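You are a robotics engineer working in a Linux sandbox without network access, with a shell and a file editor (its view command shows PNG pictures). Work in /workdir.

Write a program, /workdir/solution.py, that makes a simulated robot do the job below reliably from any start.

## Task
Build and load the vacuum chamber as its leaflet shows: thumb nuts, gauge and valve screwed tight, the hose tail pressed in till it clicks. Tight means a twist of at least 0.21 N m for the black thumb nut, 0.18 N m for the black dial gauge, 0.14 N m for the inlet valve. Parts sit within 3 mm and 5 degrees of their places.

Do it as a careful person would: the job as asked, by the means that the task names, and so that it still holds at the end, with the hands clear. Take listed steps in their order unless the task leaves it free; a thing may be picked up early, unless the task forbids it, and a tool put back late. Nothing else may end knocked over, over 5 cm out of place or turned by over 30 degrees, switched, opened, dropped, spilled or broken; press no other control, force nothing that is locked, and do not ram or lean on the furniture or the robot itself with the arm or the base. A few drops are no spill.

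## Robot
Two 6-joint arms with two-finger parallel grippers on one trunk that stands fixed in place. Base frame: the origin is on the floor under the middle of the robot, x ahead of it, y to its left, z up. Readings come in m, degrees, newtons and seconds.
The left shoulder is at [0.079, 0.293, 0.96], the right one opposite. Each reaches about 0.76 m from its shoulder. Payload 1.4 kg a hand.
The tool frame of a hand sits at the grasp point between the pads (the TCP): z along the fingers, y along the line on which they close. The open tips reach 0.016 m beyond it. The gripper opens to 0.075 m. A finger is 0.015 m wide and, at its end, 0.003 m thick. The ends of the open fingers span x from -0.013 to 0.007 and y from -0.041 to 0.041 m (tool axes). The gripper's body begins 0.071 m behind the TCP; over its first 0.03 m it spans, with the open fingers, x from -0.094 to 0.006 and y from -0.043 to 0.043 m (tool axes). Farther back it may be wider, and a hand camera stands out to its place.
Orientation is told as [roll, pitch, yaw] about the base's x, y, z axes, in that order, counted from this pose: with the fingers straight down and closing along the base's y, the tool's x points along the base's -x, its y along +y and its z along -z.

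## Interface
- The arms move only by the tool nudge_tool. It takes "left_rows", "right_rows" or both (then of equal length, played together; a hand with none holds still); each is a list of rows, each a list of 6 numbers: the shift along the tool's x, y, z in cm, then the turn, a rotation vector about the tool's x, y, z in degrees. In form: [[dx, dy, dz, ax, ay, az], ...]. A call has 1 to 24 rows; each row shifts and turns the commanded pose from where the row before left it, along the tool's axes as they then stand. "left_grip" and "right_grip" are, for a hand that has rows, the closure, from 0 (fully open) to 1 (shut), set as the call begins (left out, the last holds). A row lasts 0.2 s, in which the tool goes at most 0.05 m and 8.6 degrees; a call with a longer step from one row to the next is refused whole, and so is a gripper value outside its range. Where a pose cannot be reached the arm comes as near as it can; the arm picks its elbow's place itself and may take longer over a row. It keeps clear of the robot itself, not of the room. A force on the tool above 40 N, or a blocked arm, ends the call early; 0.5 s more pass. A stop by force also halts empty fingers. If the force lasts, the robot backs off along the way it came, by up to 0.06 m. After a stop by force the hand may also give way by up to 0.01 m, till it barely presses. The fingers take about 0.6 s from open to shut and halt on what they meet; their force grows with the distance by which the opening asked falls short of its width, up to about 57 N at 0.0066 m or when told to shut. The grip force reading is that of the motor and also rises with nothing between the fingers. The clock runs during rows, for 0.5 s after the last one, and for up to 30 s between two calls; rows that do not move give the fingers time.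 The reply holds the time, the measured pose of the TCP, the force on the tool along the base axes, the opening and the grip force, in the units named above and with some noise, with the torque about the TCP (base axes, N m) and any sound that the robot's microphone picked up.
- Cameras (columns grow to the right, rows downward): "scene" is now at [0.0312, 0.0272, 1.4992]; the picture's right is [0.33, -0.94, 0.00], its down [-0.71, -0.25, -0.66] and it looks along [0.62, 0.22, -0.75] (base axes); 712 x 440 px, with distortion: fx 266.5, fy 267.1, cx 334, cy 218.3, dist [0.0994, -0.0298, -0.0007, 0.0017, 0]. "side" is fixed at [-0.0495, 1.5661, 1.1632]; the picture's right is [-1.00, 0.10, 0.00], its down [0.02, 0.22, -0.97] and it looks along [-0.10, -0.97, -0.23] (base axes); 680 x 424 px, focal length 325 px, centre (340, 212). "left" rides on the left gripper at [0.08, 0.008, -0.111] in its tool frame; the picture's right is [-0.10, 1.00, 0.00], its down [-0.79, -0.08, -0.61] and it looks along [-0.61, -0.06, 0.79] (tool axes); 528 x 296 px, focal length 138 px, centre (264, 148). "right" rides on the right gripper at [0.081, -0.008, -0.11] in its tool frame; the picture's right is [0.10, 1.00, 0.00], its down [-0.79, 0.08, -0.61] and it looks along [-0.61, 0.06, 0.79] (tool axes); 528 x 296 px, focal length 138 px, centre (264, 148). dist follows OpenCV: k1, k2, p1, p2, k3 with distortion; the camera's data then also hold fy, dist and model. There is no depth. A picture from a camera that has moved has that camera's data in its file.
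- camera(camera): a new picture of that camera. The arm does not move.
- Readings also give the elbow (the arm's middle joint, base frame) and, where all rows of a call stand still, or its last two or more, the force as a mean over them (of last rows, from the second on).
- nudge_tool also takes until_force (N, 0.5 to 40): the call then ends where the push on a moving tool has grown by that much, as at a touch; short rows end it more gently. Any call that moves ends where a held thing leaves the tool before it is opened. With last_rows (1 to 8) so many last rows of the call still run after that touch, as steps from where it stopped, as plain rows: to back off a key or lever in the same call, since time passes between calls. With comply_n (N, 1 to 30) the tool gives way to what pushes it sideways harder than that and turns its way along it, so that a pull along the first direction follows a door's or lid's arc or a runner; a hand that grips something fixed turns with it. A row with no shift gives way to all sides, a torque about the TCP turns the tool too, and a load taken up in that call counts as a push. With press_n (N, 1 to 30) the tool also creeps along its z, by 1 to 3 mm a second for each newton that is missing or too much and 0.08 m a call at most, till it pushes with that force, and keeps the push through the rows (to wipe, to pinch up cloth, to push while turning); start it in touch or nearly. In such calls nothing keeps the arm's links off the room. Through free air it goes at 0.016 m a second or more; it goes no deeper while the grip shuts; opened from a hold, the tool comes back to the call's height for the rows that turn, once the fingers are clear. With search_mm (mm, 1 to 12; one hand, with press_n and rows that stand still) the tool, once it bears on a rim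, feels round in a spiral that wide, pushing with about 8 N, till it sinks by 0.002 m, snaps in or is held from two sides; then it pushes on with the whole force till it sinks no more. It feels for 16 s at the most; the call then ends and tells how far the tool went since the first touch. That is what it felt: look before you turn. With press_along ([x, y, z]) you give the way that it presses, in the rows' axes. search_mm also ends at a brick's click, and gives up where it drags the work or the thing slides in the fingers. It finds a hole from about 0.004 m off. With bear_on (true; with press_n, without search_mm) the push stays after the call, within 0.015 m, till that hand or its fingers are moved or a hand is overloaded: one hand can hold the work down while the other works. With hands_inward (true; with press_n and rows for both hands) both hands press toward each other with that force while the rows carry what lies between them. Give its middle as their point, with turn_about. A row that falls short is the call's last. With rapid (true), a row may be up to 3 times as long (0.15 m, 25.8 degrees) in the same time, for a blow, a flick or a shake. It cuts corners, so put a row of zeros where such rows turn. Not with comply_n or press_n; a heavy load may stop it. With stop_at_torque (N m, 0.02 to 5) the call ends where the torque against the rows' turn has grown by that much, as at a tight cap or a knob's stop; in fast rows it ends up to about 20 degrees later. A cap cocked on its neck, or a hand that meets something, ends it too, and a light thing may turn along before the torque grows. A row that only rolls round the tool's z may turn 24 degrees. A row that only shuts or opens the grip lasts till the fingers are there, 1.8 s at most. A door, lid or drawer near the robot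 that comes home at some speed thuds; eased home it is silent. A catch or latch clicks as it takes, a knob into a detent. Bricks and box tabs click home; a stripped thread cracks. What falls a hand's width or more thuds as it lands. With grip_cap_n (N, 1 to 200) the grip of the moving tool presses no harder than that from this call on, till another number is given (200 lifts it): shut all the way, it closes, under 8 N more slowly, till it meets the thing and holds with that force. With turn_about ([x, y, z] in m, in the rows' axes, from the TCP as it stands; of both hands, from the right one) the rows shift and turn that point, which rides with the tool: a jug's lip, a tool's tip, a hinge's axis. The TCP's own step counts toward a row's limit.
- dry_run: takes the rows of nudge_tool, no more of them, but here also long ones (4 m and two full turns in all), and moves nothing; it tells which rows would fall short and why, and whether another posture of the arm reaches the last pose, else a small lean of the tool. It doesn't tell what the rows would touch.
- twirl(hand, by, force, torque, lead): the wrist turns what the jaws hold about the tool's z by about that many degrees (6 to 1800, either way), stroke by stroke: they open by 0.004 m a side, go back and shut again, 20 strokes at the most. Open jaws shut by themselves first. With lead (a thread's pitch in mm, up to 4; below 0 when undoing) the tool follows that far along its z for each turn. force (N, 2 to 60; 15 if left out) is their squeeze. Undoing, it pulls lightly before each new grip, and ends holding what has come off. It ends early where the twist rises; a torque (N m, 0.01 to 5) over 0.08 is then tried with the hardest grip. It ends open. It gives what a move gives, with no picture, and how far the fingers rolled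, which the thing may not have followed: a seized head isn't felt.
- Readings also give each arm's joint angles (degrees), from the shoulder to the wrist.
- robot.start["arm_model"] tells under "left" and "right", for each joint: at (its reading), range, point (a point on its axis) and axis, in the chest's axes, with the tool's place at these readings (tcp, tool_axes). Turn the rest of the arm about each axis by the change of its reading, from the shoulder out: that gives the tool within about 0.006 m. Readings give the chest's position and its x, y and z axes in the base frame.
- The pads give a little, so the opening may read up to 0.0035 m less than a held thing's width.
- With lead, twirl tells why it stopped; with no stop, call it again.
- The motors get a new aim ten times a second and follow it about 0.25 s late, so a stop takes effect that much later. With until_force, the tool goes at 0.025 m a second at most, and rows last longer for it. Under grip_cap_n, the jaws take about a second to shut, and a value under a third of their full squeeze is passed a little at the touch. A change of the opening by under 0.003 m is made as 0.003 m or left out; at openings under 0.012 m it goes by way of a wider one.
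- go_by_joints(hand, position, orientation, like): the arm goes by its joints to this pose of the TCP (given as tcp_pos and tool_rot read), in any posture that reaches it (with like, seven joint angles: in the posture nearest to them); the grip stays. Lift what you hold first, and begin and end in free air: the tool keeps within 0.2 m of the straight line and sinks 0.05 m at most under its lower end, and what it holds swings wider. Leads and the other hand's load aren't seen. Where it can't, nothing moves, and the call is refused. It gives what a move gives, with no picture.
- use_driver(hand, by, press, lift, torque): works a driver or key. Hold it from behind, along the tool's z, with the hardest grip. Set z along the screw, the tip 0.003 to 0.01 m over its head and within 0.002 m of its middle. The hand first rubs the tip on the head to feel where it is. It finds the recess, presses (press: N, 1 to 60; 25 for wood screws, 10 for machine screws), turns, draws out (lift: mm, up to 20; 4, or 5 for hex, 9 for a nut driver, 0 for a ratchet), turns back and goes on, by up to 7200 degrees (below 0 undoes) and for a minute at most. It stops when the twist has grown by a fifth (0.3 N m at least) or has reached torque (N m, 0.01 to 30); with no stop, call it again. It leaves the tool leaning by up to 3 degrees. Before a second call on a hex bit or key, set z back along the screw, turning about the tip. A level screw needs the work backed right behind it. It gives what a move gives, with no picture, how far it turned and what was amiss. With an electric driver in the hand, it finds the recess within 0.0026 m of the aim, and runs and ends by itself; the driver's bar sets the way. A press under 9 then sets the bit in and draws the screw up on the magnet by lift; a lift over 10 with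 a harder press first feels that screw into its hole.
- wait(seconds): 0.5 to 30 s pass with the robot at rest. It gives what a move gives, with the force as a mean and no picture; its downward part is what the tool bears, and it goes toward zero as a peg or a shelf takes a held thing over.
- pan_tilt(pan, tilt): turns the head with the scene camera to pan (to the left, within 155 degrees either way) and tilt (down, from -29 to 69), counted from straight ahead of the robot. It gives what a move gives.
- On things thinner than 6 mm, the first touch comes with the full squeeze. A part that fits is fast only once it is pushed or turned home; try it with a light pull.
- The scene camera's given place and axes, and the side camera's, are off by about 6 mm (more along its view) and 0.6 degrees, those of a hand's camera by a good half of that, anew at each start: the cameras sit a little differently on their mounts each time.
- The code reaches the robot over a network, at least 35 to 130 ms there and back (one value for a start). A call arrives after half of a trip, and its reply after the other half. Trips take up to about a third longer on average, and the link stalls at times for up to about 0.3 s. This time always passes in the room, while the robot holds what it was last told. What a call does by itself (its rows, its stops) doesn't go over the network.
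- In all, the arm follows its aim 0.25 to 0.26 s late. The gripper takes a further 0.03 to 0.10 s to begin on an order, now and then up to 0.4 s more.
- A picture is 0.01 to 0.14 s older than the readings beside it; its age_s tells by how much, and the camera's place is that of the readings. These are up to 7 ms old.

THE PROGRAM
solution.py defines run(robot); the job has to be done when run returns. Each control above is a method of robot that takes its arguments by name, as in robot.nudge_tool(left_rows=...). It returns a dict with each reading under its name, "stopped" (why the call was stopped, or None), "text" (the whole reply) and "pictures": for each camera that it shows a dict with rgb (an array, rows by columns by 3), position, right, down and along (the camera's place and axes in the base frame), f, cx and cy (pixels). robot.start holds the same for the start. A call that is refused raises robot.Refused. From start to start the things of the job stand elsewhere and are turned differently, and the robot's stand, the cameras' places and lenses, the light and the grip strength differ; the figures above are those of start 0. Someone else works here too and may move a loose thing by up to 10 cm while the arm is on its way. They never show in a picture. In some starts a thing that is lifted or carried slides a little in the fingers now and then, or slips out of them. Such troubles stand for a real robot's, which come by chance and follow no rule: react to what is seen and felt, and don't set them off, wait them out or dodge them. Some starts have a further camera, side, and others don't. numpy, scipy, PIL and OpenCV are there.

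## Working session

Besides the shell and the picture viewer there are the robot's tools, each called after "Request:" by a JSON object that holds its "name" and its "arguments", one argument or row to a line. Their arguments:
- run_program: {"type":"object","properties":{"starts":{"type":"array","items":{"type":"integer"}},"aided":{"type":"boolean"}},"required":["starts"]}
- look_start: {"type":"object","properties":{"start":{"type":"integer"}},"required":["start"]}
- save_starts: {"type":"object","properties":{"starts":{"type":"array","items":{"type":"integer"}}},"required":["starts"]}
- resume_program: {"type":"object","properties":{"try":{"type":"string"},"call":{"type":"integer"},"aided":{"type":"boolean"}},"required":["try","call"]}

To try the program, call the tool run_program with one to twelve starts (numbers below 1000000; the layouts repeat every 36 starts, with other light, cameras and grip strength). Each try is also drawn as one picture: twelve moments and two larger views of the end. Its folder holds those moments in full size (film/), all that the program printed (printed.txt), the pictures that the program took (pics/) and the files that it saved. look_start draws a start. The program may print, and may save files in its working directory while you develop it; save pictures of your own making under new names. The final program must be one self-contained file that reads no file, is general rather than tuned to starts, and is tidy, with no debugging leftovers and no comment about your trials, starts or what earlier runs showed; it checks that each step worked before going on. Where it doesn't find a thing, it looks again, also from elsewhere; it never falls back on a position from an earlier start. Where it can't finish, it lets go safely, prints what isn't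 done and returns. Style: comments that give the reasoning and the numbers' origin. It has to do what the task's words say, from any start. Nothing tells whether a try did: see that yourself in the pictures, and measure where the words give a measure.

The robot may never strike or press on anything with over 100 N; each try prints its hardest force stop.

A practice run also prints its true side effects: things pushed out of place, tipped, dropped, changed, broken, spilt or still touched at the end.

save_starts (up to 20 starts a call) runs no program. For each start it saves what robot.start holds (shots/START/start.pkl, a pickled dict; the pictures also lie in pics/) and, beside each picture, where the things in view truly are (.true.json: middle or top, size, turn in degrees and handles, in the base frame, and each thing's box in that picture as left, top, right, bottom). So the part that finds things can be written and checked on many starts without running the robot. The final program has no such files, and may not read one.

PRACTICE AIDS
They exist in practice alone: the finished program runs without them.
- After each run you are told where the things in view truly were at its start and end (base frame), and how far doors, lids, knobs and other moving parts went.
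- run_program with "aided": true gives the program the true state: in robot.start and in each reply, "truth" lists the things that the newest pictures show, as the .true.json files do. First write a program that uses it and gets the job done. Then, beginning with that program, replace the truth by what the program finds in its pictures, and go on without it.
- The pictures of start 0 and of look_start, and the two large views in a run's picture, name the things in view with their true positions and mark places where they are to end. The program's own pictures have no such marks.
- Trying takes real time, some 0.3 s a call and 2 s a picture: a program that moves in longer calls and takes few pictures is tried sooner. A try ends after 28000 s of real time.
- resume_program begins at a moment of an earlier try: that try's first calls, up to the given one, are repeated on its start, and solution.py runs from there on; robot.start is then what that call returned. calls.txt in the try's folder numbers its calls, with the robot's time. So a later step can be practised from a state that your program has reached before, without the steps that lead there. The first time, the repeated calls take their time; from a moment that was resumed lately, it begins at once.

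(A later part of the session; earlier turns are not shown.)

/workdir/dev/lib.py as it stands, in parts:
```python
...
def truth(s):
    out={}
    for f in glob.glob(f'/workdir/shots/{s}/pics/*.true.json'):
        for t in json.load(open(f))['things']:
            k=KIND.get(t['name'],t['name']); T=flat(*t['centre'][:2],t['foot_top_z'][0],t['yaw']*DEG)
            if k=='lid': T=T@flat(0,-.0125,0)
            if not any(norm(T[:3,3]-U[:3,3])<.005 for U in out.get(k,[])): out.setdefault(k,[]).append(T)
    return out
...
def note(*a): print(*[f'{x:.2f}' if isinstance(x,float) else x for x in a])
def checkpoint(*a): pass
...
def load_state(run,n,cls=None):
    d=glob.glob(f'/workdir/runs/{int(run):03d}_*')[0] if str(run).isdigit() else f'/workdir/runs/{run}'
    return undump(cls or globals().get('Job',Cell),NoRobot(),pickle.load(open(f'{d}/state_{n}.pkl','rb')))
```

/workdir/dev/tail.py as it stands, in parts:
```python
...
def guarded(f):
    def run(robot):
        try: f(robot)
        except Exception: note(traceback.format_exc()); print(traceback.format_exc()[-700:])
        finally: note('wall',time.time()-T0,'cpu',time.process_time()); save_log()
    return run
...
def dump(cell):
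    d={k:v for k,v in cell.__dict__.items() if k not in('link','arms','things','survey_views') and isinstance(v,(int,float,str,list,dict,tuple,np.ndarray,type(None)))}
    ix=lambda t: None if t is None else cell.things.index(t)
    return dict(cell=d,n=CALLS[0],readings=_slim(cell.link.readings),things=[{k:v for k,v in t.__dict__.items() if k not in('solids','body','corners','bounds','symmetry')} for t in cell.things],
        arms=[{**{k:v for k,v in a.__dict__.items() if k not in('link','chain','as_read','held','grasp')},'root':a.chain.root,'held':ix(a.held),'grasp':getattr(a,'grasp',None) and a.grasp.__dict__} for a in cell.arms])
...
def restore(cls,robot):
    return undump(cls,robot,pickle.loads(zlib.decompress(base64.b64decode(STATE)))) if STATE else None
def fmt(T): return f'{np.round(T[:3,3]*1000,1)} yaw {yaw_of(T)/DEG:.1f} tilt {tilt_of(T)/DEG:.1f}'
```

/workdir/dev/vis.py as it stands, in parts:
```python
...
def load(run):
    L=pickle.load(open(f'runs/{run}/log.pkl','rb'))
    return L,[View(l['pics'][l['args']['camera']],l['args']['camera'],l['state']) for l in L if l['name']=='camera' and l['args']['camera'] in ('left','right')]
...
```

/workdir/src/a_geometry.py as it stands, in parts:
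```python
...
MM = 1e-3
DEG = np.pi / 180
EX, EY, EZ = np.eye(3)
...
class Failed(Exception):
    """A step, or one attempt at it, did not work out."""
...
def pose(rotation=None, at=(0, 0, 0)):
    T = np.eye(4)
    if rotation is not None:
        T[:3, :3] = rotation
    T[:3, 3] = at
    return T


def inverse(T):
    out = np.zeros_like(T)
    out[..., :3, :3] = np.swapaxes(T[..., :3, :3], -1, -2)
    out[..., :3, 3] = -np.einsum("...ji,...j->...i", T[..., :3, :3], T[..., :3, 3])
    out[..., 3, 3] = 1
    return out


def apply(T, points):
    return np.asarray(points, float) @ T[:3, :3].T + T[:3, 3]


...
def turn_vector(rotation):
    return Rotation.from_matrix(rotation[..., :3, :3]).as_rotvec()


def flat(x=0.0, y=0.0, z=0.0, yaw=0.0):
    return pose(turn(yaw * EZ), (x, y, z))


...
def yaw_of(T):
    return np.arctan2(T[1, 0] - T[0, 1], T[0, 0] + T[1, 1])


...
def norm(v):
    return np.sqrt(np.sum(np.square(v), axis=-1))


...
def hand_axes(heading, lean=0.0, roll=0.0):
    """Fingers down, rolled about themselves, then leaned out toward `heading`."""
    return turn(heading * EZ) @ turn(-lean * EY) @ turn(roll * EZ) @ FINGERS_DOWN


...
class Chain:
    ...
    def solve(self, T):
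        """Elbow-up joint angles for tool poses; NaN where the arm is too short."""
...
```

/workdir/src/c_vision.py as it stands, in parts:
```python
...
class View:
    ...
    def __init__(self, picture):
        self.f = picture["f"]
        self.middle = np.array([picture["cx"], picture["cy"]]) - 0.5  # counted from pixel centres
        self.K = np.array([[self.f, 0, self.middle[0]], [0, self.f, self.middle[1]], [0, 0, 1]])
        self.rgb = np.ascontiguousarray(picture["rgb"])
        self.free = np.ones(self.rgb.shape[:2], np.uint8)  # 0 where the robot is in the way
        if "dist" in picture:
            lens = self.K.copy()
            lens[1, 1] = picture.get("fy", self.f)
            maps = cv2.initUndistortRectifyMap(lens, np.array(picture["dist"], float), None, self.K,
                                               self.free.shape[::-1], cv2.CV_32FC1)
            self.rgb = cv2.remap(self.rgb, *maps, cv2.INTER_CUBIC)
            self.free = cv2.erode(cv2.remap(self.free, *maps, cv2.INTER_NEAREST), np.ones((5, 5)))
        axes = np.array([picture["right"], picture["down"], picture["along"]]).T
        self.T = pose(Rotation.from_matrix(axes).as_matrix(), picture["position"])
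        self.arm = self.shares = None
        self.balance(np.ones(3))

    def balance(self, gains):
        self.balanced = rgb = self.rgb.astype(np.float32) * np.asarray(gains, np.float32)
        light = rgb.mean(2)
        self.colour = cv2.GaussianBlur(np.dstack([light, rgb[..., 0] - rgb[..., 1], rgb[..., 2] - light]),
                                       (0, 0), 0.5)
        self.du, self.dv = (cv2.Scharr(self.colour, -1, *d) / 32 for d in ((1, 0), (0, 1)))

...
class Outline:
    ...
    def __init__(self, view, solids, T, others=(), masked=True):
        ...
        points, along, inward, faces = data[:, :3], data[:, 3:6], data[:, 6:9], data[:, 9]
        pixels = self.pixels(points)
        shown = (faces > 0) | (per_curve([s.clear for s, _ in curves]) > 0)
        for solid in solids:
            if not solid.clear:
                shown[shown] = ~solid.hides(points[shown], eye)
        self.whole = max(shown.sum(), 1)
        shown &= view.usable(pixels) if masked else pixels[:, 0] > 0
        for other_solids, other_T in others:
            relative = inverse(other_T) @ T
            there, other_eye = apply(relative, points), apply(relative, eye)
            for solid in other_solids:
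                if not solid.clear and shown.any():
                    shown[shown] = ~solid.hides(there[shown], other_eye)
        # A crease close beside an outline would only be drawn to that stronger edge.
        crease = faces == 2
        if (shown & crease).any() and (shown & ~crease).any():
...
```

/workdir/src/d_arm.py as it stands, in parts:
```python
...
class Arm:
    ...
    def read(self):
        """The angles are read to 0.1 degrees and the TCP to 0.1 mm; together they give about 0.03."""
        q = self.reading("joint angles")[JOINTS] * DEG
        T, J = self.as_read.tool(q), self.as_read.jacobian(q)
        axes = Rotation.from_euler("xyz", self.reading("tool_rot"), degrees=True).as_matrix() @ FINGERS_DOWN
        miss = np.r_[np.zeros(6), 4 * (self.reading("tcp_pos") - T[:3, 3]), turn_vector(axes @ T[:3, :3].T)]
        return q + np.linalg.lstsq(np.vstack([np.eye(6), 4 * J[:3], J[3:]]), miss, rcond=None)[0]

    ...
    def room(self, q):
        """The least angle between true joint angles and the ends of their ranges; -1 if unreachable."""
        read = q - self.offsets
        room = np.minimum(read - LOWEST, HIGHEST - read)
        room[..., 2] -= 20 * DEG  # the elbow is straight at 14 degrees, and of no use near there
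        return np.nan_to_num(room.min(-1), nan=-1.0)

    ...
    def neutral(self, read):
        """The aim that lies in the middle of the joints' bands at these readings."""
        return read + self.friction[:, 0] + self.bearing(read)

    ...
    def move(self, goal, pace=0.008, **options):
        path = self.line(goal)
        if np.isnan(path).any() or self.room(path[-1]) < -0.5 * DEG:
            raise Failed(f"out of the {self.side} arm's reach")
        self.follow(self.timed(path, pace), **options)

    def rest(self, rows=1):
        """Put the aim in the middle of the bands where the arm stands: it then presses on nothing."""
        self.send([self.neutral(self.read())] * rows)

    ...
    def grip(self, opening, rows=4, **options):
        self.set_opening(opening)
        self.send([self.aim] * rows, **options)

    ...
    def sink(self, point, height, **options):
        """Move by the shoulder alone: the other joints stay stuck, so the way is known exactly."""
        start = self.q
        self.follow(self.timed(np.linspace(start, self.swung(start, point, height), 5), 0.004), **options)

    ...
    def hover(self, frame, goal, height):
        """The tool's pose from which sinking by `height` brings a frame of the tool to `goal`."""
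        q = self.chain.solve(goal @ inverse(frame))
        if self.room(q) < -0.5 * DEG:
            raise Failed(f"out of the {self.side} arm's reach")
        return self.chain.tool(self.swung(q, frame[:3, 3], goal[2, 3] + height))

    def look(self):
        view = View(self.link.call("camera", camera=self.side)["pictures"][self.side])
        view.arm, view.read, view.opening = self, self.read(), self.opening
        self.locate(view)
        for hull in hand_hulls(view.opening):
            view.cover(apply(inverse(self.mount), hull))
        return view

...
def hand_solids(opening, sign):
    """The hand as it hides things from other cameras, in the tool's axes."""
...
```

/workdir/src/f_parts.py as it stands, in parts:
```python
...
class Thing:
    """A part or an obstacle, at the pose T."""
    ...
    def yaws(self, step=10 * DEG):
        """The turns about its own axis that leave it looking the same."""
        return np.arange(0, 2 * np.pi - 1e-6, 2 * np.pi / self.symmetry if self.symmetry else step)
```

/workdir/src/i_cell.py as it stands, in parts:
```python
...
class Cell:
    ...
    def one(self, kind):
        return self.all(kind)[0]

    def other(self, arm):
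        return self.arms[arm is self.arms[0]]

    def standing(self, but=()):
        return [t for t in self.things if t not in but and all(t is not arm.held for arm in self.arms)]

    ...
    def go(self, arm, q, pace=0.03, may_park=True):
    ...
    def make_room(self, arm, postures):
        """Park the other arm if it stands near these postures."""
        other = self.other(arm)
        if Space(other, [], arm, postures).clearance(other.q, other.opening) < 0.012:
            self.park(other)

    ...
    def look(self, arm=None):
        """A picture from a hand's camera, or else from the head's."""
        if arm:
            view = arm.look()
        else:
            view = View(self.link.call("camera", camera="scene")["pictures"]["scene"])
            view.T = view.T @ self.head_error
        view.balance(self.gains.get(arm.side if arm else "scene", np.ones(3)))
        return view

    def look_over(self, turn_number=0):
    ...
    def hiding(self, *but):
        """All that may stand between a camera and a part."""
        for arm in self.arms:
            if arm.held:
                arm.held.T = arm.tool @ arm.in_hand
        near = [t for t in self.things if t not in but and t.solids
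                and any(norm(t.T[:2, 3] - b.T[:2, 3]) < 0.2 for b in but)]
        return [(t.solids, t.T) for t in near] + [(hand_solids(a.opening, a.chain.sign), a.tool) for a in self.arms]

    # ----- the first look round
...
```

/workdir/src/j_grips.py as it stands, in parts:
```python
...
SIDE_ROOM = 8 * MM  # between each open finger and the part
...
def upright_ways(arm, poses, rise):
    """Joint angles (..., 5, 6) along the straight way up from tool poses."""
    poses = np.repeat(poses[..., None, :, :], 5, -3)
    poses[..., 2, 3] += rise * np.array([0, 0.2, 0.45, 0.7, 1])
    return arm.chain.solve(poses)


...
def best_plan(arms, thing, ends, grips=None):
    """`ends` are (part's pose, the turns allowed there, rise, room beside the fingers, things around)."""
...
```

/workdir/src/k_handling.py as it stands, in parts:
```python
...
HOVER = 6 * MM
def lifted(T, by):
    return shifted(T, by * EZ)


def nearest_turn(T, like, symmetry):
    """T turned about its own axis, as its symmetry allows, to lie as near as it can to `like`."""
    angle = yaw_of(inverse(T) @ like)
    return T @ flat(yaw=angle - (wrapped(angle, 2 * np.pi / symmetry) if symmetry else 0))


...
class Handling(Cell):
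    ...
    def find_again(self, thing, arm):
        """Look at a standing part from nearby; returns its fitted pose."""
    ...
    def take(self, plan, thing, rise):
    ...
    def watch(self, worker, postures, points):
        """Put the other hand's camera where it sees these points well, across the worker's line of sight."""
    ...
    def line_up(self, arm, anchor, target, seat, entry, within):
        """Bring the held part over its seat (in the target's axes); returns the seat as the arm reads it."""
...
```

```bash
cd /workdir && cat build.py dev/tail.py dev/t4.py dev/lib.py dev/mont.py; ls runs; ls runs/015_start0
```

```text
"""python build.py [final | dev] [extra.py] [--state file.pkl]"""
import sys, glob, re, base64, zlib
args=sys.argv[1:]; final='final' in args
text=''.join(open(f).read() for f in sorted(glob.glob('/workdir/src/*.py')))
if final:
    text=''.join(l for l in text.splitlines(True) if not l.rstrip().endswith('#dev'))
else:
    text+='\n'+open('/workdir/dev/tail.py').read()
    if '--state' in args:
        text+='\nSTATE=%r\n'%base64.b64encode(zlib.compress(open(args[args.index('--state')+1],'rb').read()))
    for a in args:
        if a.endswith('.py'): text+='\n'+open(a).read()
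compile(text,'solution.py','exec'); open('/workdir/solution.py','w').write(text); print(len(text.splitlines()),'lines')
import pickle, time, traceback, base64, zlib, io
np.set_printoptions(precision=2,suppress=True,linewidth=200)
LOG=[]; NOTES=[]; STATE=None; CALLS=[0]; T0=time.time()
def _slim(r):
    r={k:v for k,v in r.items() if k not in('arm_model',) and not (k=='text' and len(LOG)==0)}
    if r.get('pictures'): r['pictures']={c:{k:v for k,v in p.items() if k!='rgb'} for c,p in r['pictures'].items()}
    return r
def _call(self,name,**arguments):
    if not LOG: LOG.append(dict(name='start',n=CALLS[0],args={},reply=_slim(self.robot.start)))
    try: reply=getattr(self.robot,name)(**arguments)
    except self.robot.Refused as refusal:
        CALLS[0]+=1; note('REFUSED',name,str(refusal)[:200]); raise Failed(f"{name} was refused: {refusal}") from None
    CALLS[0]+=1; LOG.append(dict(name=name,n=CALLS[0],args=arguments,reply=_slim(reply),wall=time.time()-T0))
    extra=[l for l in reply.get('text','').split('\n') if l and not l.startswith(('clock','left_','right_','chest','head','left joints','right joints'))]
    if extra and name!='camera': note('   ~',' | '.join(extra)[:400])
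    self.readings.update(reply); return reply
Link.call=_call
def note(*a):
    NOTES.append(f'{CALLS[0]:4d} '+' '.join(f'{x:.2f}' if isinstance(x,float) else str(x) for x in a))
    with open('notes.txt','a') as f: f.write(NOTES[-1]+'\n')
def save_log(): pickle.dump(LOG,open('log.pkl','wb'))
def guarded(f):
    def run(robot):
        try: f(robot)
        except Exception: note(traceback.format_exc()); print(traceback.format_exc()[-700:])
        finally: note('wall',time.time()-T0,'cpu',time.process_time()); save_log()
    return run
ARM_DEFAULTS={"grasp":None}
def dump(cell):
    d={k:v for k,v in cell.__dict__.items() if k not in('link','arms','things','survey_views') and isinstance(v,(int,float,str,list,dict,tuple,np.ndarray,type(None)))}
    ix=lambda t: None if t is None else cell.things.index(t)
    return dict(cell=d,n=CALLS[0],readings=_slim(cell.link.readings),things=[{k:v for k,v in t.__dict__.items() if k not in('solids','body','corners','bounds','symmetry')} for t in cell.things],
        arms=[{**{k:v for k,v in a.__dict__.items() if k not in('link','chain','as_read','held','grasp')},'root':a.chain.root,'held':ix(a.held),'grasp':getattr(a,'grasp',None) and a.grasp.__dict__} for a in cell.arms])
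def checkpoint(cell,label=''):
    pickle.dump(dump(cell),open(f'state_{CALLS[0]}.pkl','wb')); note('CHECKPOINT',label,'wall',round(time.time()-T0),'clock',cell.link.readings.get('clock')); save_log()
def undump(cls,robot,d):
    cell=cls.__new__(cls); cell.__dict__.update(d['cell']); cell.link=Link(robot); cell.link.readings={**d['readings'],**cell.link.readings}; CALLS[0]=d['n']; cell.things=[]; cell.arms=[]
    for t in d['things']: cell.things.append(Thing(t['kind'],t['T'])); cell.things[-1].__dict__.update(t)
    for a in d['arms']:
        a=dict(a); arm=Arm.__new__(Arm); arm.link=cell.link; arm.chain=Chain(a['side']); arm.as_read=Chain(a['side']); arm.chain.root=a.pop('root'); arm.__dict__.update(globals().get('ARM_DEFAULTS',{})); arm.__dict__.update(a)
        arm.held=None if a['held'] is None else cell.things[a['held']]
        if a['grasp']: arm.grasp=Grip.__new__(Grip); arm.grasp.__dict__.update(a['grasp'])
        cell.arms.append(arm)
    return cell
def restore(cls,robot):
    return undump(cls,robot,pickle.loads(zlib.decompress(base64.b64decode(STATE)))) if STATE else None
def fmt(T): return f'{np.round(T[:3,3]*1000,1)} yaw {yaw_of(T)/DEG:.1f} tilt {tilt_of(T)/DEG:.1f}'
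def _t(robot):
    c=restore(Handling,robot); l,r=c.arms; link=c.link
    def wr(a): return np.r_[a.reading('contact_force'),a.reading('moment')]
    base=c.one('base'); G=l.tool; push=np.zeros(6); last=push.copy(); push[0]=-13; push[5]=.3
    for k in range(1,7):
        goal=shifted(G,-.015*k*EX); lag=goal[:3,3]-l.tool[:3,3]
        l.follow(l.timed(l.line(goal,shifted(goal,.015*EX)),.004),push=np.array([last,push]))
        lag=goal[:3,3]-l.tool[:3,3]; ang=turn_vector(goal@inverse(l.tool))
        note('drag',push,lag*1000,ang/DEG,wr(l),l.opening*1000); last=push.copy(); push[:2]+=250*lag[:2]; push[5]+=5*ang[2]
    l.rest(3); l.grip(.014); 
    base.T=shifted(base.T,(l.tool[:3,3]-G[:3,3])*[1,1,0]); l.move(lifted(l.tool,.04)); c.find_again(base,l); l.move(lifted(l.tool,.12),.012); c.find_again(base,l); note(fmt(base.T)); checkpoint(c,'dragged')
run=guarded(_t)
"""dev: loads src/*.py into one namespace and adds offline helpers"""
import glob, pickle, sys, os, json
sys.path.insert(0,'/workdir/dev')
for _f in sorted(glob.glob('/workdir/src/*.py')): exec(compile(open(_f).read(),_f,'exec'))
from mont import mont
np.set_printoptions(precision=3,suppress=True,linewidth=170)
def read_tool(s,h): return pose(Rotation.from_euler('xyz',s[h+'_tool_rot'],degrees=True).as_matrix()@FINGERS_DOWN,s[h+'_tcp_pos'])
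def draw(v,items,scale=3,boxsize=None,centre=None,masked=True,rot=False,col=(255,0,255)):
    im=cv2.resize(v.rgb,None,fx=scale,fy=scale,interpolation=cv2.INTER_CUBIC); U=[np.zeros((0,2))]
    for m,T in items:
        o=Outline(v,m,T,[i for i in items if i[0] is not m and not isinstance(i[0][0],Wire)],masked); U.append(o.at)
        for u in (o.at+.5)*scale-.5: cv2.circle(im,(int(round(u[0])),int(round(u[1]))),0 if scale<7 else 1,col,-1)
    if boxsize is not None:
        U=np.vstack(U); c=v.project(np.array(centre)) if centre is not None else (U.min(0)+U.max(0))/2 if len(U) else v.middle
        bw,bh=(boxsize,boxsize) if np.isscalar(boxsize) else boxsize
        x0=int(np.clip(c[0]*scale-bw/2,0,im.shape[1]-bw)); y0=int(np.clip(c[1]*scale-bh/2,0,im.shape[0]-bh)); im=im[y0:y0+bh,x0:x0+bw]
    return np.ascontiguousarray(im[::-1,::-1] if rot else im)
def shape_fit(views,poses,make,P,free,reach=1.5,iters=4,spread=(1,1,1,.2,.2,.2),masked=True,others=(),quiet=False):
    """shape parameters (mm) and one pose per view, each held toward its start"""
    P0=list(poses); W=np.diag(1/(np.array(spread)*np.repeat([MM,DEG],3))**2)
    for it in range(iters):
        nf=len(free); H=np.zeros((nf,nf)); bb=np.zeros(nf); st=[]; ss=0;sw=0
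        for v,To,Tp in zip(views,poses,P0):
            mk=(lambda P: make(P,v)) if make.__code__.co_argcount==2 else make
            o=Outline(v,mk(P),To,others,masked); eye=inverse(o.to_camera)[:3,3]; Js=[]
            if len(o.at)<6: st.append((np.zeros((6,6)),np.zeros((6,nf)),np.zeros(6))); continue
            for k in free:
                X2=np.vstack([c for s in mk({**P,k:P[k]+1e-4}) for c in s.curves(eye)])[:,:3]
                Js.append(((o.pixels(X2[o.shown])-o.at)*o.normals).sum(1)/1e-4 if len(X2)==len(o.shown) else np.zeros(len(o.at)))
            Js=np.stack(Js,1); d,w=o.measure(reach); w=o.weights*w/(1+(d/(reach*.5))**2)**2/.25; J=o.jacobian(); back=inverse(To)@Tp
            A=np.linalg.inv(J.T@(J*w[:,None])+W); B=J.T@(Js*w[:,None]); c=J.T@(w*d)+W@np.r_[back[:3,3],turn_vector(back)]
            H+=Js.T@(Js*w[:,None])-B.T@A@B; bb+=Js.T@(w*d)-B.T@A@c; st.append((A,B,c)); ss+=(w*d*d).sum(); sw+=w.sum()
        x=np.linalg.solve(H+np.eye(nf)*.3,bb)
        P={**P,**{k:P[k]+dx for k,dx in zip(free,x)}}; poses=[To@nudged(A@(c-B@x)) for To,(A,B,c) in zip(poses,st)]
    if not quiet: print({k:round(float(P[k]),2) for k in free},'rms',round(np.sqrt(ss/sw),3))
    return P,poses
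def ortho(V,To,z,ext,res=.25,centre=(0,0),mode='median',hide=None):
    xs=np.arange(-ext,ext,res)+res/2; X=np.stack(np.meshgrid(xs+centre[0],-xs+centre[1]),-1); X=np.dstack([X,np.full(X.shape[:2],z)])*MM; out=[]
    for k,v in enumerate(V):
        T=To[k] if isinstance(To,list) else To
        uv=v.project(apply(T,X)); im=sample(v.rgb,uv).astype(np.float32); im[~v.usable(uv)]=np.nan; out.append(im)
    import warnings; warnings.simplefilter('ignore')
    return np.nan_to_num((np.nanmedian if mode=='median' else np.nanmean)(out,0)).clip(0,255).astype(np.uint8)
def ticks(im,x0,y1,res,step=10):
    h,w=im.shape[:2]; im=np.ascontiguousarray(im)
    for x in np.arange(np.ceil(x0/step)*step,x0+w*res,step): u=int((x-x0)/res); cv2.line(im,(u,0),(u,8),(255,0,255)); cv2.putText(im,f'{x:.0f}',(u-8,20),0,.35,(255,0,255))
    for y in np.arange(np.floor(y1/step)*step,y1-h*res,-step): u=int((y1-y)/res); cv2.line(im,(0,u),(8,u),(255,0,255)); cv2.putText(im,f'{y:.0f}',(10,u+4),0,.35,(255,0,255))
    return im
class FakeLink:
    def __init__(s,start): s.readings=dict(start); s.pic=None
    def call(s,name,**k): return {'pictures':s.pic}
def replay(run,start=None):
    """arms and views of a logged run"""
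    L=pickle.load(open(f'/workdir/runs/{run}/log.pkl','rb'))
    st=L[0]['start'] if 'start' in L[0] else pickle.load(open(f'/workdir/shots/{start}/start.pkl','rb'))
    link=FakeLink(st); arms={h:Arm(link,h) for h in ('left','right')}; V=[]
    for i,l in enumerate(L):
        if l['name']=='camera':
            c=l['args']['camera']; link.readings.update(l['state']); link.pic=l['pics']
            V.append(arms[c].look() if c in arms else View(l['pics'][c])); V[-1].index=i; V[-1].state=l['state']
    return L,arms,V
def load1():
    """start 1 close-ups (009) and base views (006), bundle adjusted"""
    L,arms,V=replay('009_start1',1); L6,_,V6=replay('006_start1',1)
    cal,P,P6=pickle.load(open('/workdir/runs/009_start1/cal.pkl','rb'))
    for h in arms: arms[h].offsets,arms[h].mount=cal[h]
    for v,T in zip(V+V6,P+P6): v.T=T
    return arms,V,V6
def sideview(v,T,xr,zr,res=.25,y=0,step=None):
    """picture resampled on the plane y=const of frame T (mm)"""
    xs=np.arange(xr[0],xr[1],res)+res/2; zs=np.arange(zr[1],zr[0],-res)-res/2
    X,Z=np.meshgrid(xs,zs); P=np.dstack([X,0*X+y,Z])*MM
    uv=v.project(apply(T,P)); im=sample(v.rgb,uv); im[~v.usable(uv)]=0
    return ticks(im,xr[0],zr[1],res,step or (10 if res<.6 else 50))
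def facing(v,x,y,z=.74):
    """frame at (x,y,z) whose -y points to the camera"""
    d=np.array([x,y])-v.T[:2,3]; return flat(x,y,z,np.arctan2(d[1],d[0])-np.pi/2)
def top(V,T,z,ext,res=.25,centre=(0,0),mode='median'): return ticks(ortho(V,T,z,ext,res,centre,mode),centre[0]-ext,centre[1]+ext,res)
def show(ims,cols,scale=1,out='/tmp/m.png'): mont([np.ascontiguousarray(i) for i in ims],cols,scale,rot=False,out=out)
def nearest(V,p,n,margin=12):
    vs=[v for v in V if v.arm and v.usable(v.project(np.array(p))+np.array([[0,0],[margin,0],[-margin,0],[0,margin],[0,-margin]])).all()]
    return sorted(vs,key=lambda v:apply(inverse(v.T),p)[2])[:n]
def measure_part(V,make,P,T,free,n=12,others=(),h=.01,spread=(4,4,3,.5,.5,3),reaches=(4,3,2,1.5,1.5),masked=True):
    vs=nearest(V,T[:3,3]+h*EZ,n)
    for i in range(2):
        f=Fit(vs,make(P),T,spread,others,reaches=reaches if i==0 else (2,1.5),start=None if i==0 else f.T)
        P,poses=shape_fit(vs,[f.T]*len(vs),make,P,free,reach=2 if i==0 else 1.5,iters=4,spread=(1,1,1,.2,.2,.2),others=others,quiet=i==0)
    print('  at',f.T[:3,3]*1000,'yaw',yaw_of(f.T)/DEG,'tilt',tilt_of(f.T)/DEG,'match',round(f.match,2),len(vs))
    return P,vs,poses
from PIL import Image
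def load_log(run):
    d=glob.glob(f'/workdir/runs/{int(run):03d}_*')[0] if str(run).isdigit() else f'/workdir/runs/{run}'
    L=pickle.load(open(d+'/log.pkl','rb')); state={}
    fs={c:sorted(glob.glob(d+f'/pics/*_{c}.png'),key=lambda f:int(os.path.basename(f).split('_')[0])) for c in ('left','right','scene','side')}
    for l in L:
        state={**state,**l['reply']}; l['state']=state
        for c,p in (l['reply'].get('pictures') or {}).items():
            if fs[c]: p['file']=fs[c].pop(0)
    return L
def with_rgb(pics): return {c:{**p,'rgb':np.array(Image.open(p['file']).convert('RGB'))} for c,p in pics.items() if 'file' in p}
def log_views(L,cal=None):
    link=FakeLink({**L[0]['reply'],'pictures':with_rgb(L[0]['reply']['pictures'])}); arms={h:Arm(link,h) for h in ('left','right')}; V=[]
    if cal:
        for h in arms: arms[h].offsets,arms[h].mount,arms[h].chain.root=cal[h]
    for l in L:
        if l['name']=='camera':
            c=l['args']['camera']; link.readings.update(l['state']); link.pic=with_rgb(l['reply']['pictures'])
            V.append(arms[c].look() if c in arms else View(link.pic[c])); V[-1].n=l['n']; V[-1].state=l['state']
    return arms,V
KIND={'chamber base':'base','flat black gasket':'black gasket','red rim gasket':'red gasket','clear chamber tube':'tube','white blank cradle':'cradle','steel sinker weight':'sinker','chamber lid':'lid','maple pen blank':'blank','wide steel washer':'washer','blue sealing ring':'ring','black thumb nut':'nut'}
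def truth(s):
    out={}
    for f in glob.glob(f'/workdir/shots/{s}/pics/*.true.json'):
        for t in json.load(open(f))['things']:
            k=KIND.get(t['name'],t['name']); T=flat(*t['centre'][:2],t['foot_top_z'][0],t['yaw']*DEG)
            if k=='lid': T=T@flat(0,-.0125,0)
            if not any(norm(T[:3,3]-U[:3,3])<.005 for U in out.get(k,[])): out.setdefault(k,[]).append(T)
    return out
exec(open('/workdir/dev/tail.py').read().replace('Link.call=_call',''))
def note(*a): print(*[f'{x:.2f}' if isinstance(x,float) else x for x in a])
def checkpoint(*a): pass
class NoRobot: start={}
def load_state(run,n,cls=None):
    d=glob.glob(f'/workdir/runs/{int(run):03d}_*')[0] if str(run).isdigit() else f'/workdir/runs/{run}'
    return undump(cls or globals().get('Job',Cell),NoRobot(),pickle.load(open(f'{d}/state_{n}.pkl','rb')))
import sys, glob
from PIL import Image, ImageDraw
def mont(fs,cols,scale=1,crop=None,rot=True,out='/tmp/m.png',label=True):
    ims=[]
    for f in fs:
        im=Image.open(f).convert('RGB') if isinstance(f,str) else Image.fromarray(f)
        if crop: im=im.crop(crop)
        if rot and (not isinstance(f,str) or 'left' in f or 'right' in f): im=im.rotate(180)
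        im=im.resize((int(im.width*scale),int(im.height*scale)),Image.LANCZOS)
        if label and isinstance(f,str): ImageDraw.Draw(im).text((2,2),f.split('/')[-1][:-4],fill=(255,0,255))
        ims.append(im)
    w=max(i.width for i in ims);h=max(i.height for i in ims)
    W=Image.new('RGB',(w*cols,h*((len(ims)+cols-1)//cols)))
    for i,im in enumerate(ims): W.paste(im,((i%cols)*w,(i//cols)*h))
    W.save(out)
002_start1
003_start1
004_start1
005_start1
006_start1
006_start5
007_start1
008_start1
009_start1
010_start1
011_start0
011_start10
011_start11
011_start12
011_start13
011_start14
011_start2
011_start3
011_start6
011_start8
013_start0
013_start14
013_start3
014_start0
015_start0
calls.txt
film
film.png
log.pkl
notes.txt
pics
printed.txt
solution.py
```

```bash
cd /workdir && ls start0/pics shots/0/pics; python -c "
import json
d=json.load(open('shots/0/pics/000_scene.true.json'))
print(d.keys())
for t in d['things']: print({k:v for k,v in t.items() if k not in('box',)})
"; cat runs/015_start0/notes.txt | head -30
```

```text
shots/0/pics:
000_left.json
000_left.png
000_left.true.json
000_right.json
000_right.png
000_right.true.json
000_scene.json
000_scene.png
000_scene.true.json
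000_side.json
000_side.png
000_side.true.json

start0/pics:
000_left.json
000_left.png
000_right.json
000_right.png
000_scene.json
000_scene.png
000_side.json
000_side.png
dict_keys(['time_s', 'things'])
{'name': 'chamber base', 'centre': [0.515, 0.11, 0.82], 'size': [0.176, 0.176, 0.16], 'yaw': -83.0, 'tilt': 0, 'foot_top_z': [0.74, 0.9]}
{'name': 'flat black gasket', 'centre': [0.462, 0.455, 0.754], 'size': [0.12, 0.12, 0.004], 'yaw': -86.0, 'tilt': 0, 'foot_top_z': [0.752, 0.756]}
{'name': 'red rim gasket', 'centre': [0.682, 0.48, 0.745], 'size': [0.12, 0.12, 0.01], 'yaw': -173.0, 'tilt': 0, 'foot_top_z': [0.74, 0.75]}
{'name': 'clear chamber tube', 'centre': [0.613, 0.297, 0.795], 'size': [0.108, 0.108, 0.11], 'yaw': 98.0, 'tilt': 0, 'foot_top_z': [0.74, 0.85]}
{'name': 'white blank cradle', 'centre': [0.496, 0.261, 0.75], 'size': [0.075, 0.03, 0.02], 'yaw': -155.0, 'tilt': 0, 'foot_top_z': [0.74, 0.76]}
{'name': 'steel sinker weight', 'centre': [0.4, 0.31, 0.752], 'size': [0.078, 0.03, 0.024], 'yaw': -95.0, 'tilt': 0, 'foot_top_z': [0.74, 0.764]}
{'name': 'chamber lid', 'centre': [0.621, -0.1, 0.76], 'size': [0.141, 0.151, 0.016], 'yaw': -80.0, 'tilt': 0, 'foot_top_z': [0.752, 0.768]}
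{'name': 'maple pen blank', 'centre': [0.449, -0.217, 0.785], 'size': [0.02, 0.02, 0.08], 'yaw': -82.0, 'tilt': 0, 'foot_top_z': [0.745, 0.825]}
{'name': 'maple pen blank', 'centre': [0.455, -0.261, 0.785], 'size': [0.02, 0.02, 0.08], 'yaw': -82.0, 'tilt': 0, 'foot_top_z': [0.745, 0.825]}
{'name': 'maple pen blank', 'centre': [0.461, -0.306, 0.785], 'size': [0.02, 0.02, 0.08], 'yaw': -82.0, 'tilt': 0, 'foot_top_z': [0.745, 0.825]}
{'name': 'wide steel washer', 'centre': [0.363, -0.077, 0.767], 'size': [0.022, 0.022, 0.002], 'yaw': -82.0, 'tilt': 0, 'foot_top_z': [0.766, 0.768]}
{'name': 'wide steel washer', 'centre': [0.37, -0.133, 0.767], 'size': [0.022, 0.022, 0.002], 'yaw': -82.0, 'tilt': 0, 'foot_top_z': [0.766, 0.768]}
{'name': 'wide steel washer', 'centre': [0.378, -0.188, 0.767], 'size': [0.022, 0.022, 0.002], 'yaw': -82.0, 'tilt': 0, 'foot_top_z': [0.766, 0.768]}
{'name': 'blue sealing ring', 'centre': [0.386, -0.244, 0.767], 'size': [0.02, 0.02, 0.003], 'yaw': -82.0, 'tilt': 0, 'foot_top_z': [0.766, 0.769]}
{'name': 'blue sealing ring', 'centre': [0.393, -0.299, 0.767], 'size': [0.02, 0.02, 0.003], 'yaw': -82.0, 'tilt': 0, 'foot_top_z': [0.766, 0.769]}
{'name': 'black thumb nut', 'centre': [0.343, 0.351, 0.747], 'size': [0.03, 0.03, 0.015], 'yaw': 45.0, 'tilt': 0, 'foot_top_z': [0.74, 0.755]}
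 106 drag [-13.    0.    0.    0.    0.    0.3] [-4.05 -0.62  3.69] [-0.77  1.1  -1.82] [15.1  -0.7  -0.4   0.06 -0.34  0.2 ] 4.30
 107 drag [-14.01  -0.15   0.     0.     0.     0.14] [-1.24 -3.91  3.89] [-0.93 -0.04 -2.58] [13.4  -0.7  -0.7   0.05 -0.4   0.29] 4.30
 108 drag [-14.32  -1.13   0.     0.     0.    -0.08] [-1.28 -4.39  3.74] [-1.21  0.22 -1.94] [13.5   1.8  -0.1   0.16 -0.32  0.31] 4.30
 109 drag [-14.64  -2.23   0.     0.     0.    -0.25] [-1.81 -3.9   3.46] [-1.61  0.73 -1.42] [15.1   3.2  -0.5   0.16 -0.34  0.32] 4.30
 110 drag [-15.09  -3.2    0.     0.     0.    -0.38] [ 0.9  -1.63  3.08] [-1.41  0.67 -0.35] [14.    3.8   0.4   0.17 -0.3   0.27] 4.30
 111 drag [-14.87  -3.61   0.     0.     0.    -0.41] [ 0.04 -0.28  2.52] [-1.26  0.66 -0.12] [13.9   3.8  -0.7   0.18 -0.28  0.45] 4.10
 115   sight base [0. 0. 0.] 0.00 0.00 0.00
 115 Traceback (most recent call last):
  File "solution.py", line 1818, in run
    try: f(robot)
         ~^^^^^^^
  File "solution.py", line 1855, in _t
    base.T=shifted(base.T,(l.tool[:3,3]-G[:3,3])*[1,1,0]); l.move(lifted(l.tool,.04)); c.find_again(base,l); l.move(lifted(l.tool,.12),.012); c.find_again(base,l); note(fmt(base.T)); checkpoint(c,'dragged')
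                                                                                       ~~~~~~~~~~~~^^^^^^^^
  File "solution.py", line 1660, in find_again
    raise Failed(f"the {thing.kind} is not where it was")
<run_path>.Failed: the base is not where it was

 115 wall 84.83 cpu 0.50
```

View /workdir/runs/015_start0/film.png

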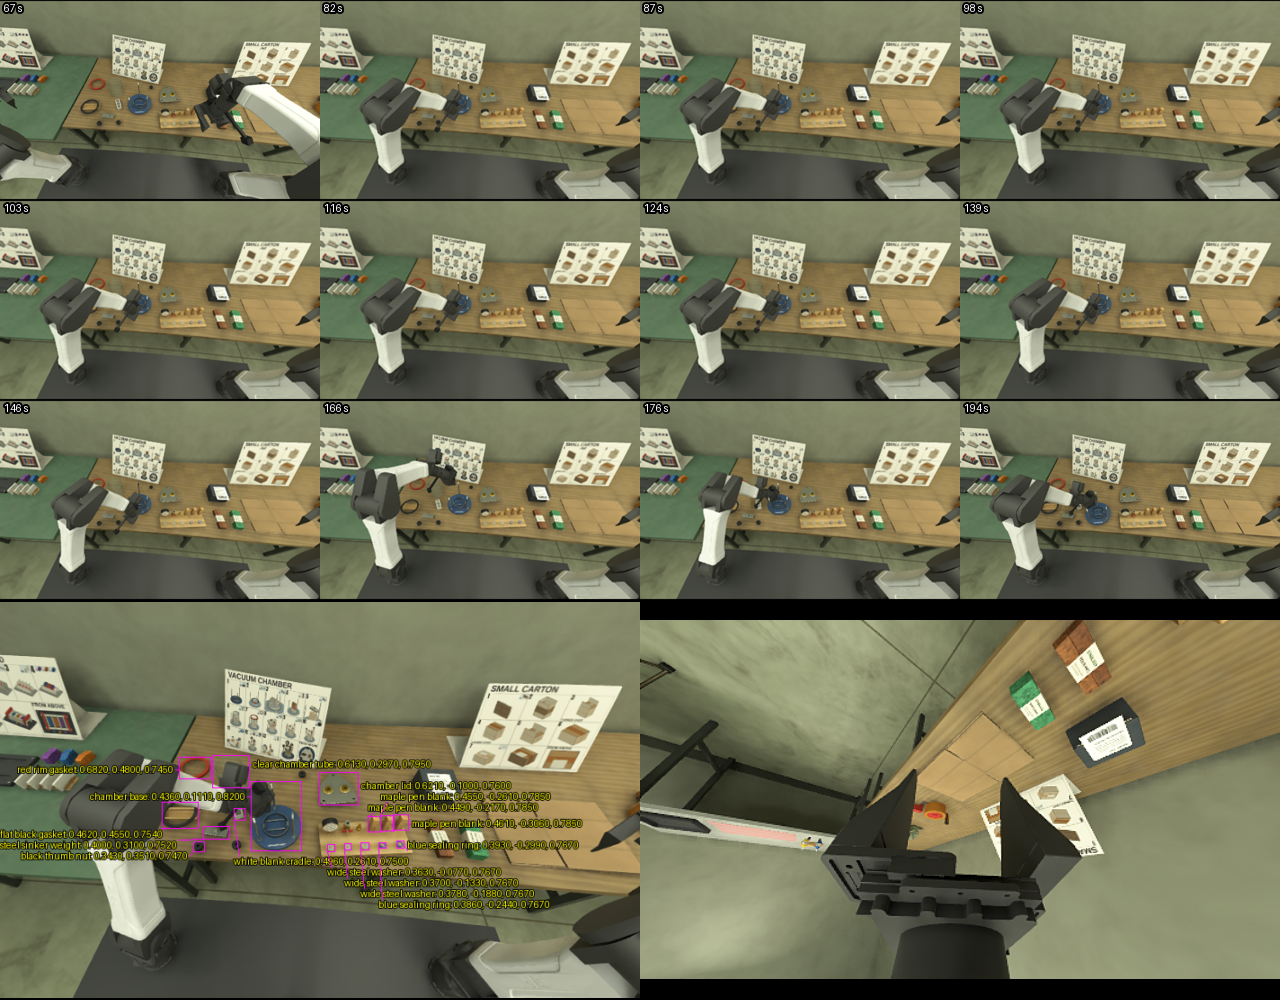

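```bash
cd /workdir && python - <<'E'
import re
p='src/c_vision.py'; s=open(p).read()
s=s.replace("""        self.arm = self.shares = None
""","""        self.arm = self.shares = None
        self.hands = []  # other hands that stood in the picture, as (solids, pose)
""")
s=s.replace("for other_solids, other_T in others:","for other_solids, other_T in [*others, *view.hands]:")
open(p,'w').write(s)
p='src/i_cell.py'; s=open(p).read()
s=s.replace("""        view.balance(self.gains.get(arm.side if arm else "scene", np.ones(3)))
        return view""","""        view.balance(self.gains.get(arm.side if arm else "scene", np.ones(3)))
        view.hands = [(hand_solids(a.opening, a.chain.sign), a.tool) for a in self.arms if a is not arm]
        return view""")
s=s.replace("""        near = [t for t in self.things if t not in but and t.solids
                and any(norm(t.T[:2, 3] - b.T[:2, 3]) < 0.2 for b in but)]
        return [(t.solids, t.T) for t in near] + [(hand_solids(a.opening, a.chain.sign), a.tool) for a in self.arms]
""","""        return [(t.solids, t.T) for t in self.things if t not in but and t.solids
                and any(norm(t.T[:2, 3] - b.T[:2, 3]) < 0.2 for b in but)]
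""")
s=s.replace('"""All that may stand between a camera and a part."""','"""The things that may stand between a camera and a part."""')
open(p,'w').write(s)
E
tail -15 runs/015_start0/calls.txt | cut -c1-150
cat > /tmp/a.py <<'E'
exec(open('/workdir/dev/lib.py').read())
c=load_state('013_start0',36); l,r=c.arms; l.offsets*=0; l.chain.root=l.as_read.root
for z in (.895,.915,.93,.945):
  for lean in (0,8,15,22,30,38):
    out=[]
    for d in np.arange(.36,.66,.02):
        th=np.arange(-120,121,5)*DEG
        T=np.array([pose(hand_axes(t,lean*DEG),(.06+d,.3,z)) for t in th])
        ok=l.room(l.chain.solve(T))>3*DEG
        k=len(th)//2; n=0
        while n<=k and ok[k+n] and ok[k-n]: n+=1
        out.append(max(n-1,0)*10)
    print(z,lean,out)
print(np.arange(.36,.66,.02))
for s in range(24):
    t=truth(s); b=t['base'][0]
    print(s,np.round(b[:2,3]*1000),round(yaw_of(b)/DEG),{k:[tuple(int(v) for v in np.round((T[:2,3]-b[:2,3])*1000)) for T in v if norm(T[:2,3]-b[:2,3])<.22 and T[0,3]<b[0,3]+.03] for k,v in t.items() if k!='base' and any(norm(T[:2,3]-b[:2,3])<.22 and T[0,3]<b[0,3]+.03 for T in v)})
E
python /tmp/a.py
```

```text
101 166.0 s camera
102 169.9 s nudge_tool
103 170.0 s camera
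104 172.3 s nudge_tool
105 174.0 s nudge_tool
106 176.2 s nudge_tool
107 178.4 s nudge_tool
108 180.7 s nudge_tool
109 182.9 s nudge_tool
110 185.1 s nudge_tool
111 187.3 s nudge_tool
112 189.2 s nudge_tool
113 190.6 s nudge_tool
114 193.4 s nudge_tool
115 193.6 s camera
0.895 0 [240, 240, 240, 240, 240, 0, 0, 0, 0, 0, 0, 0, 0, 0, 0, 0]
0.895 8 [230, 230, 230, 230, 230, 230, 230, 0, 0, 0, 0, 0, 0, 0, 0, 0]
0.895 15 [220, 220, 220, 220, 220, 220, 200, 150, 40, 0, 0, 0, 0, 0, 0, 0]
0.895 22 [220, 220, 220, 220, 220, 200, 180, 160, 130, 80, 0, 0, 0, 0, 0, 0]
0.895 30 [210, 210, 210, 210, 200, 190, 180, 160, 150, 120, 90, 50, 0, 0, 0, 0]
0.895 38 [200, 200, 200, 200, 190, 180, 170, 160, 150, 130, 110, 90, 70, 30, 0, 0]
0.915 0 [240, 240, 240, 240, 0, 0, 0, 0, 0, 0, 0, 0, 0, 0, 0, 0]
0.915 8 [230, 230, 230, 230, 230, 230, 170, 0, 0, 0, 0, 0, 0, 0, 0, 0]
0.915 15 [220, 220, 220, 220, 220, 200, 170, 120, 0, 0, 0, 0, 0, 0, 0, 0]
0.915 22 [220, 220, 220, 220, 200, 190, 170, 150, 110, 40, 0, 0, 0, 0, 0, 0]
0.915 30 [210, 210, 210, 200, 190, 180, 170, 150, 140, 110, 80, 10, 0, 0, 0, 0]
0.915 38 [200, 200, 190, 190, 180, 170, 160, 160, 140, 130, 110, 90, 60, 0, 0, 0]
0.93 0 [240, 240, 240, 240, 0, 0, 0, 0, 0, 0, 0, 0, 0, 0, 0, 0]
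0.93 8 [230, 230, 230, 230, 230, 220, 0, 0, 0, 0, 0, 0, 0, 0, 0, 0]
0.93 15 [220, 220, 220, 220, 210, 180, 150, 90, 0, 0, 0, 0, 0, 0, 0, 0]
0.93 22 [220, 220, 220, 210, 190, 180, 160, 130, 90, 0, 0, 0, 0, 0, 0, 0]
0.93 30 [210, 210, 200, 190, 180, 170, 160, 150, 130, 100, 60, 0, 0, 0, 0, 0]
0.93 38 [200, 190, 190, 180, 170, 170, 160, 150, 140, 120, 100, 80, 50, 0, 0, 0]
0.945 0 [240, 240, 240, 0, 0, 0, 0, 0, 0, 0, 0, 0, 0, 0, 0, 0]
0.945 8 [230, 230, 230, 230, 230, 120, 0, 0, 0, 0, 0, 0, 0, 0, 0, 0]
0.945 15 [220, 220, 220, 210, 190, 160, 120, 0, 0, 0, 0, 0, 0, 0, 0, 0]
0.945 22 [220, 220, 210, 190, 180, 160, 140, 120, 70, 0, 0, 0, 0, 0, 0, 0]
0.945 30 [200, 200, 190, 180, 170, 160, 150, 140, 120, 90, 50, 0, 0, 0, 0, 0]
0.945 38 [190, 190, 180, 170, 170, 160, 150, 140, 130, 110, 90, 70, 30, 0, 0, 0]
[0.36 0.38 0.4  0.42 0.44 0.46 0.48 0.5  0.52 0.54 0.56 0.58 0.6  0.62 0.64 0.66]
0 [515. 110.] -83 {'cradle': [(-19, 151)]}
1 [426. 148.] -89 {}
2 [621. 117.] -177 {'cradle': [(-97, 160)], 'sinker': [(-165, 38)]}
3 [622.  29.] -93 {'tube': [(-39, 184)], 'cradle': [(-159, 148)], 'nut': [(-173, 27), (14, -140)]}
4 [479.  66.] -90 {'cradle': [(-62, 155)], 'sinker': [(-147, 85)], 'washer': [(-106, -154)]}
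5 [510.  17.] -92 {'cradle': [(-146, 82)], 'sinker': [(-57, 212)], 'washer': [(-116, -178)], 'nut': [(-136, -22)]}
6 [552.  57.] -88 {'cradle': [(-19, 192)], 'nut': [(-147, 117)]}
7 [584. 132.] -92 {'cradle': [(-72, 151)], 'sinker': [(-158, 152)], 'nut': [(-156, 14)]}
8 [584.  90.] -90 {'cradle': [(-57, 197)], 'sinker': [(-153, 153)], 'washer': [(-155, -156)]}
9 [493. 124.] -94 {'sinker': [(-174, 130)], 'nut': [(-107, 155)]}
10 [563.  96.] -1 {'sinker': [(-82, 184)], 'nut': [(-179, 68)]}
11 [562.  33.] 93 {'tube': [(-5, 188)], 'sinker': [(-165, -62)]}
12 [530. 134.] -88 {'sinker': [(-59, 182)], 'washer': [(-82, -183)]}
13 [543. 103.] -90 {'washer': [(-125, -138)]}
14 [482. 129.] -179 {'sinker': [(-162, -30)], 'washer': [(-108, -159)]}
15 [535. 163.] -101 {'cradle': [(-35, 184)], 'nut': [(-164, -65)]}
16 [480.  70.] -90 {'cradle': [(-50, 148)], 'nut': [(23, -133)]}
17 [568.   1.] -86 {'sinker': [(-141, 108)]}
18 [493.  71.] -142 {'tube': [(17, 189)], 'cradle': [(-78, 180)], 'sinker': [(-173, 121)]}
19 [606.  42.] -89 {'sinker': [(-126, 86)], 'nut': [(-19, -148)]}
20 [495. -41.] -81 {'cradle': [(-77, 198)], 'sinker': [(-156, 147)], 'nut': [(-151, -18)]}
21 [485.   5.] 89 {'washer': [(-108, -154)]}
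22 [530. 120.] -90 {'cradle': [(-69, 186)], 'washer': [(-109, -159)], 'nut': [(-135, 117)]}
23 [497.  81.] -90 {'sinker': [(-108, 175)], 'washer': [(-70, -140), (-70, -196)], 'nut': [(-18, 136)]}
```

```bash
cd /workdir && cat >> src/k_handling.py <<'E'

    # ----- setting in and letting go

    def set_in(self, arm, goal, seat):
        point = arm.in_hand[:3, 3]
        height = lambda: (arm.tool @ arm.in_hand)[2, 3] - goal[2, 3]
        started = max(seat.entry - 5 * MM, seat.drop)
        for _ in range(2):
            if height() > started + 1 * MM:
                arm.sink(point, goal[2, 3] + started)
                note("    sunk", height() * 1000, "wanted", started * 1000, ((arm.tool @ arm.in_hand)[:2, 3] - goal[:2, 3]) * 1000)  #dev
        if height() > max(seat.entry - 2 * MM, started + 1.5 * MM):
            raise Failed(f"the {arm.held.kind} stands on the rim of its seat")
        if started > seat.drop:
            down = np.r_[-2 * EZ, 0, 0, 0] if not seat.drop else None
            arm.move(lifted(goal, seat.drop) @ inverse(arm.in_hand), 0.003, push=down, at=point)
            note("    down", height() * 1000, ((arm.tool @ arm.in_hand)[:2, 3] - goal[:2, 3]) * 1000, turn_vector(arm.tool @ arm.in_hand @ inverse(goal)) / DEG)  #dev

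    def let_go(self, arm, T, rise, side_room):
        thing, width = arm.held, arm.grasp.width
        arm.rest()
        arm.grip(width + 2 * side_room, 4)
        thing.T, arm.held = T, None
        arm.move(lifted(arm.tool, rise), 0.008)

    def install(self, thing, seat):
        target = seat.target
        place = target.T @ seat.at
        plan = best_plan(self.arms, thing, [
            (thing.T, thing.yaws(), seat.lift, SIDE_ROOM, self.standing()),
            (lifted(place, seat.drop), thing.yaws(), seat.rise - seat.drop, seat.side_room,
             self.standing([thing]) + [Thing(thing.kind, place)])])
        if not plan.arm:
            raise Failed(f"no way to bring the {thing.kind} to its place")
        arm = plan.arm
        note("PLAN", thing.kind, arm.side, plan.cost, plan.grip.lean / DEG, np.array(plan.yaws) / DEG)  #dev
        self.take(plan, thing, seat.lift)
        checkpoint(self, "took " + thing.kind)  #dev
        self.bring(arm, seat, plan.yaws[1])

    def bring(self, arm, seat, yaw):
        thing, target = arm.held, seat.target
        way = upright_ways(arm, lifted(target.T @ seat.at @ flat(yaw=yaw), seat.entry) @ inverse(arm.in_hand),
                           seat.rise - seat.entry)
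        self.make_room(arm, way)
        self.go(arm, way[-1], 0.02)
        self.watch(arm, way, apply(target.T @ seat.at, thing.corners[::max(len(thing.corners) // 12, 1)]) + seat.entry * EZ)
        mouth = lifted(target.T @ seat.at @ flat(yaw=yaw), seat.entry)
        arm.move(arm.hover(arm.in_hand, mouth, HOVER + 2 * MM), 0.006)
        checkpoint(self, "over " + thing.kind)  #dev
        goal = self.line_up(arm, self.one("base"), target, seat.at, seat.entry, seat.within)
        checkpoint(self, "lined up " + thing.kind)  #dev
        self.set_in(arm, goal, seat)
        T = nearest_turn(target.T @ seat.at, goal, thing.symmetry)
        self.let_go(arm, T, max(seat.rise - seat.drop, 0.03), seat.side_room)
        fit = self.fit([self.look(arm), self.look(self.other(arm))], thing, (3, 3, 3, 3, 3, 3))
        note("  SITS", thing.kind, (fit.T[:3, 3] - T[:3, 3]) * 1000, turn_vector(fit.T @ inverse(T)) / DEG, fit.match, fit.seen)  #dev
        thing.fitted = True
        checkpoint(self, "done " + thing.kind)  #dev


class Seat:
    """Where a part goes: `at` in the target's axes. Heights over that, in mm: `entry`, where it first meets
    what guides it; `rise`, from where it comes straight down; `drop`, where it is let go."""

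    def __init__(self, target, at, entry, rise, within, drop=0, lift=30, side_room=4):
        self.target, self.at = target, pose(at=np.array(at) * MM)
        self.entry, self.rise, self.within, self.drop, self.lift, self.side_room = (
            np.array([entry, rise, within, drop, lift, side_room]) * MM)
E
cat > dev/t5.py <<'E'
def _t(robot):
    c=restore(Handling,robot); l,r=c.arms; base=c.one('base')
    G=l.tool
    base.T=flat(.436,.111,.74,-79*DEG); l.aim=l.neutral(l.read())
    c.find_again(base,l); l.move(lifted(l.tool,.12),.012); c.find_again(base,l); note(fmt(base.T)); checkpoint(c,'dragged')
    c.install(c.one('black gasket'),Seat(base,(0,0,12),13.6,160,0.8,drop=15.5))
    c.install(c.one('cradle'),Seat(base,(0,0,12),8,40,0.6))
run=guarded(_t)
E
python - <<'E'
import pickle
d=pickle.load(open('/workdir/runs/014_start0/state_105.pkl','rb')); d['n']=115
L=pickle.load(open('/workdir/runs/015_start0/log.pkl','rb'))
for l in L: d['readings'].update({k:v for k,v in l['reply'].items() if k!='pictures'})
d['arms'][0]['closure']=1-.014/.075; print(d['arms'][0]['held'])
pickle.dump(d,open('/workdir/runs/015_start0/state_115.pkl','wb'))
E
cat > /tmp/a.py <<'E'
exec(open('/workdir/dev/lib.py').read())
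import time
c=load_state('015_start0',115,Handling); base=c.one('base'); base.T=flat(.436,.111,.74,-79*DEG)
for kind,seat in (('black gasket',Seat(base,(0,0,12),13.6,160,0.8,drop=15.5)),('cradle',Seat(base,(0,0,12),8,40,0.6))):
    thing=c.one(kind); place=base.T@seat.at; t=time.time()
    plan = best_plan(c.arms, thing, [(thing.T, thing.yaws(), seat.lift, SIDE_ROOM, c.standing()),(lifted(place, seat.drop), thing.yaws(), seat.rise - seat.drop, seat.side_room,c.standing([thing]))])
    print(kind,plan.cost,plan.arm and (plan.arm.side,plan.grip.lean/DEG,np.array(plan.yaws)/DEG),time.time()-t)
E
python /tmp/a.py
```

```text
None
black gasket 1.7332573524503805 ('left', np.float64(29.999999999999996), array([120., 150.])) 0.6395370960235596
cradle 2.742560704529408 ('left', np.float64(29.999999999999996), array([0., 0.])) 0.05480146408081055
```

```bash
cd /workdir && python build.py dev/t5.py --state runs/015_start0/state_115.pkl
```

```text
1922 lines
```

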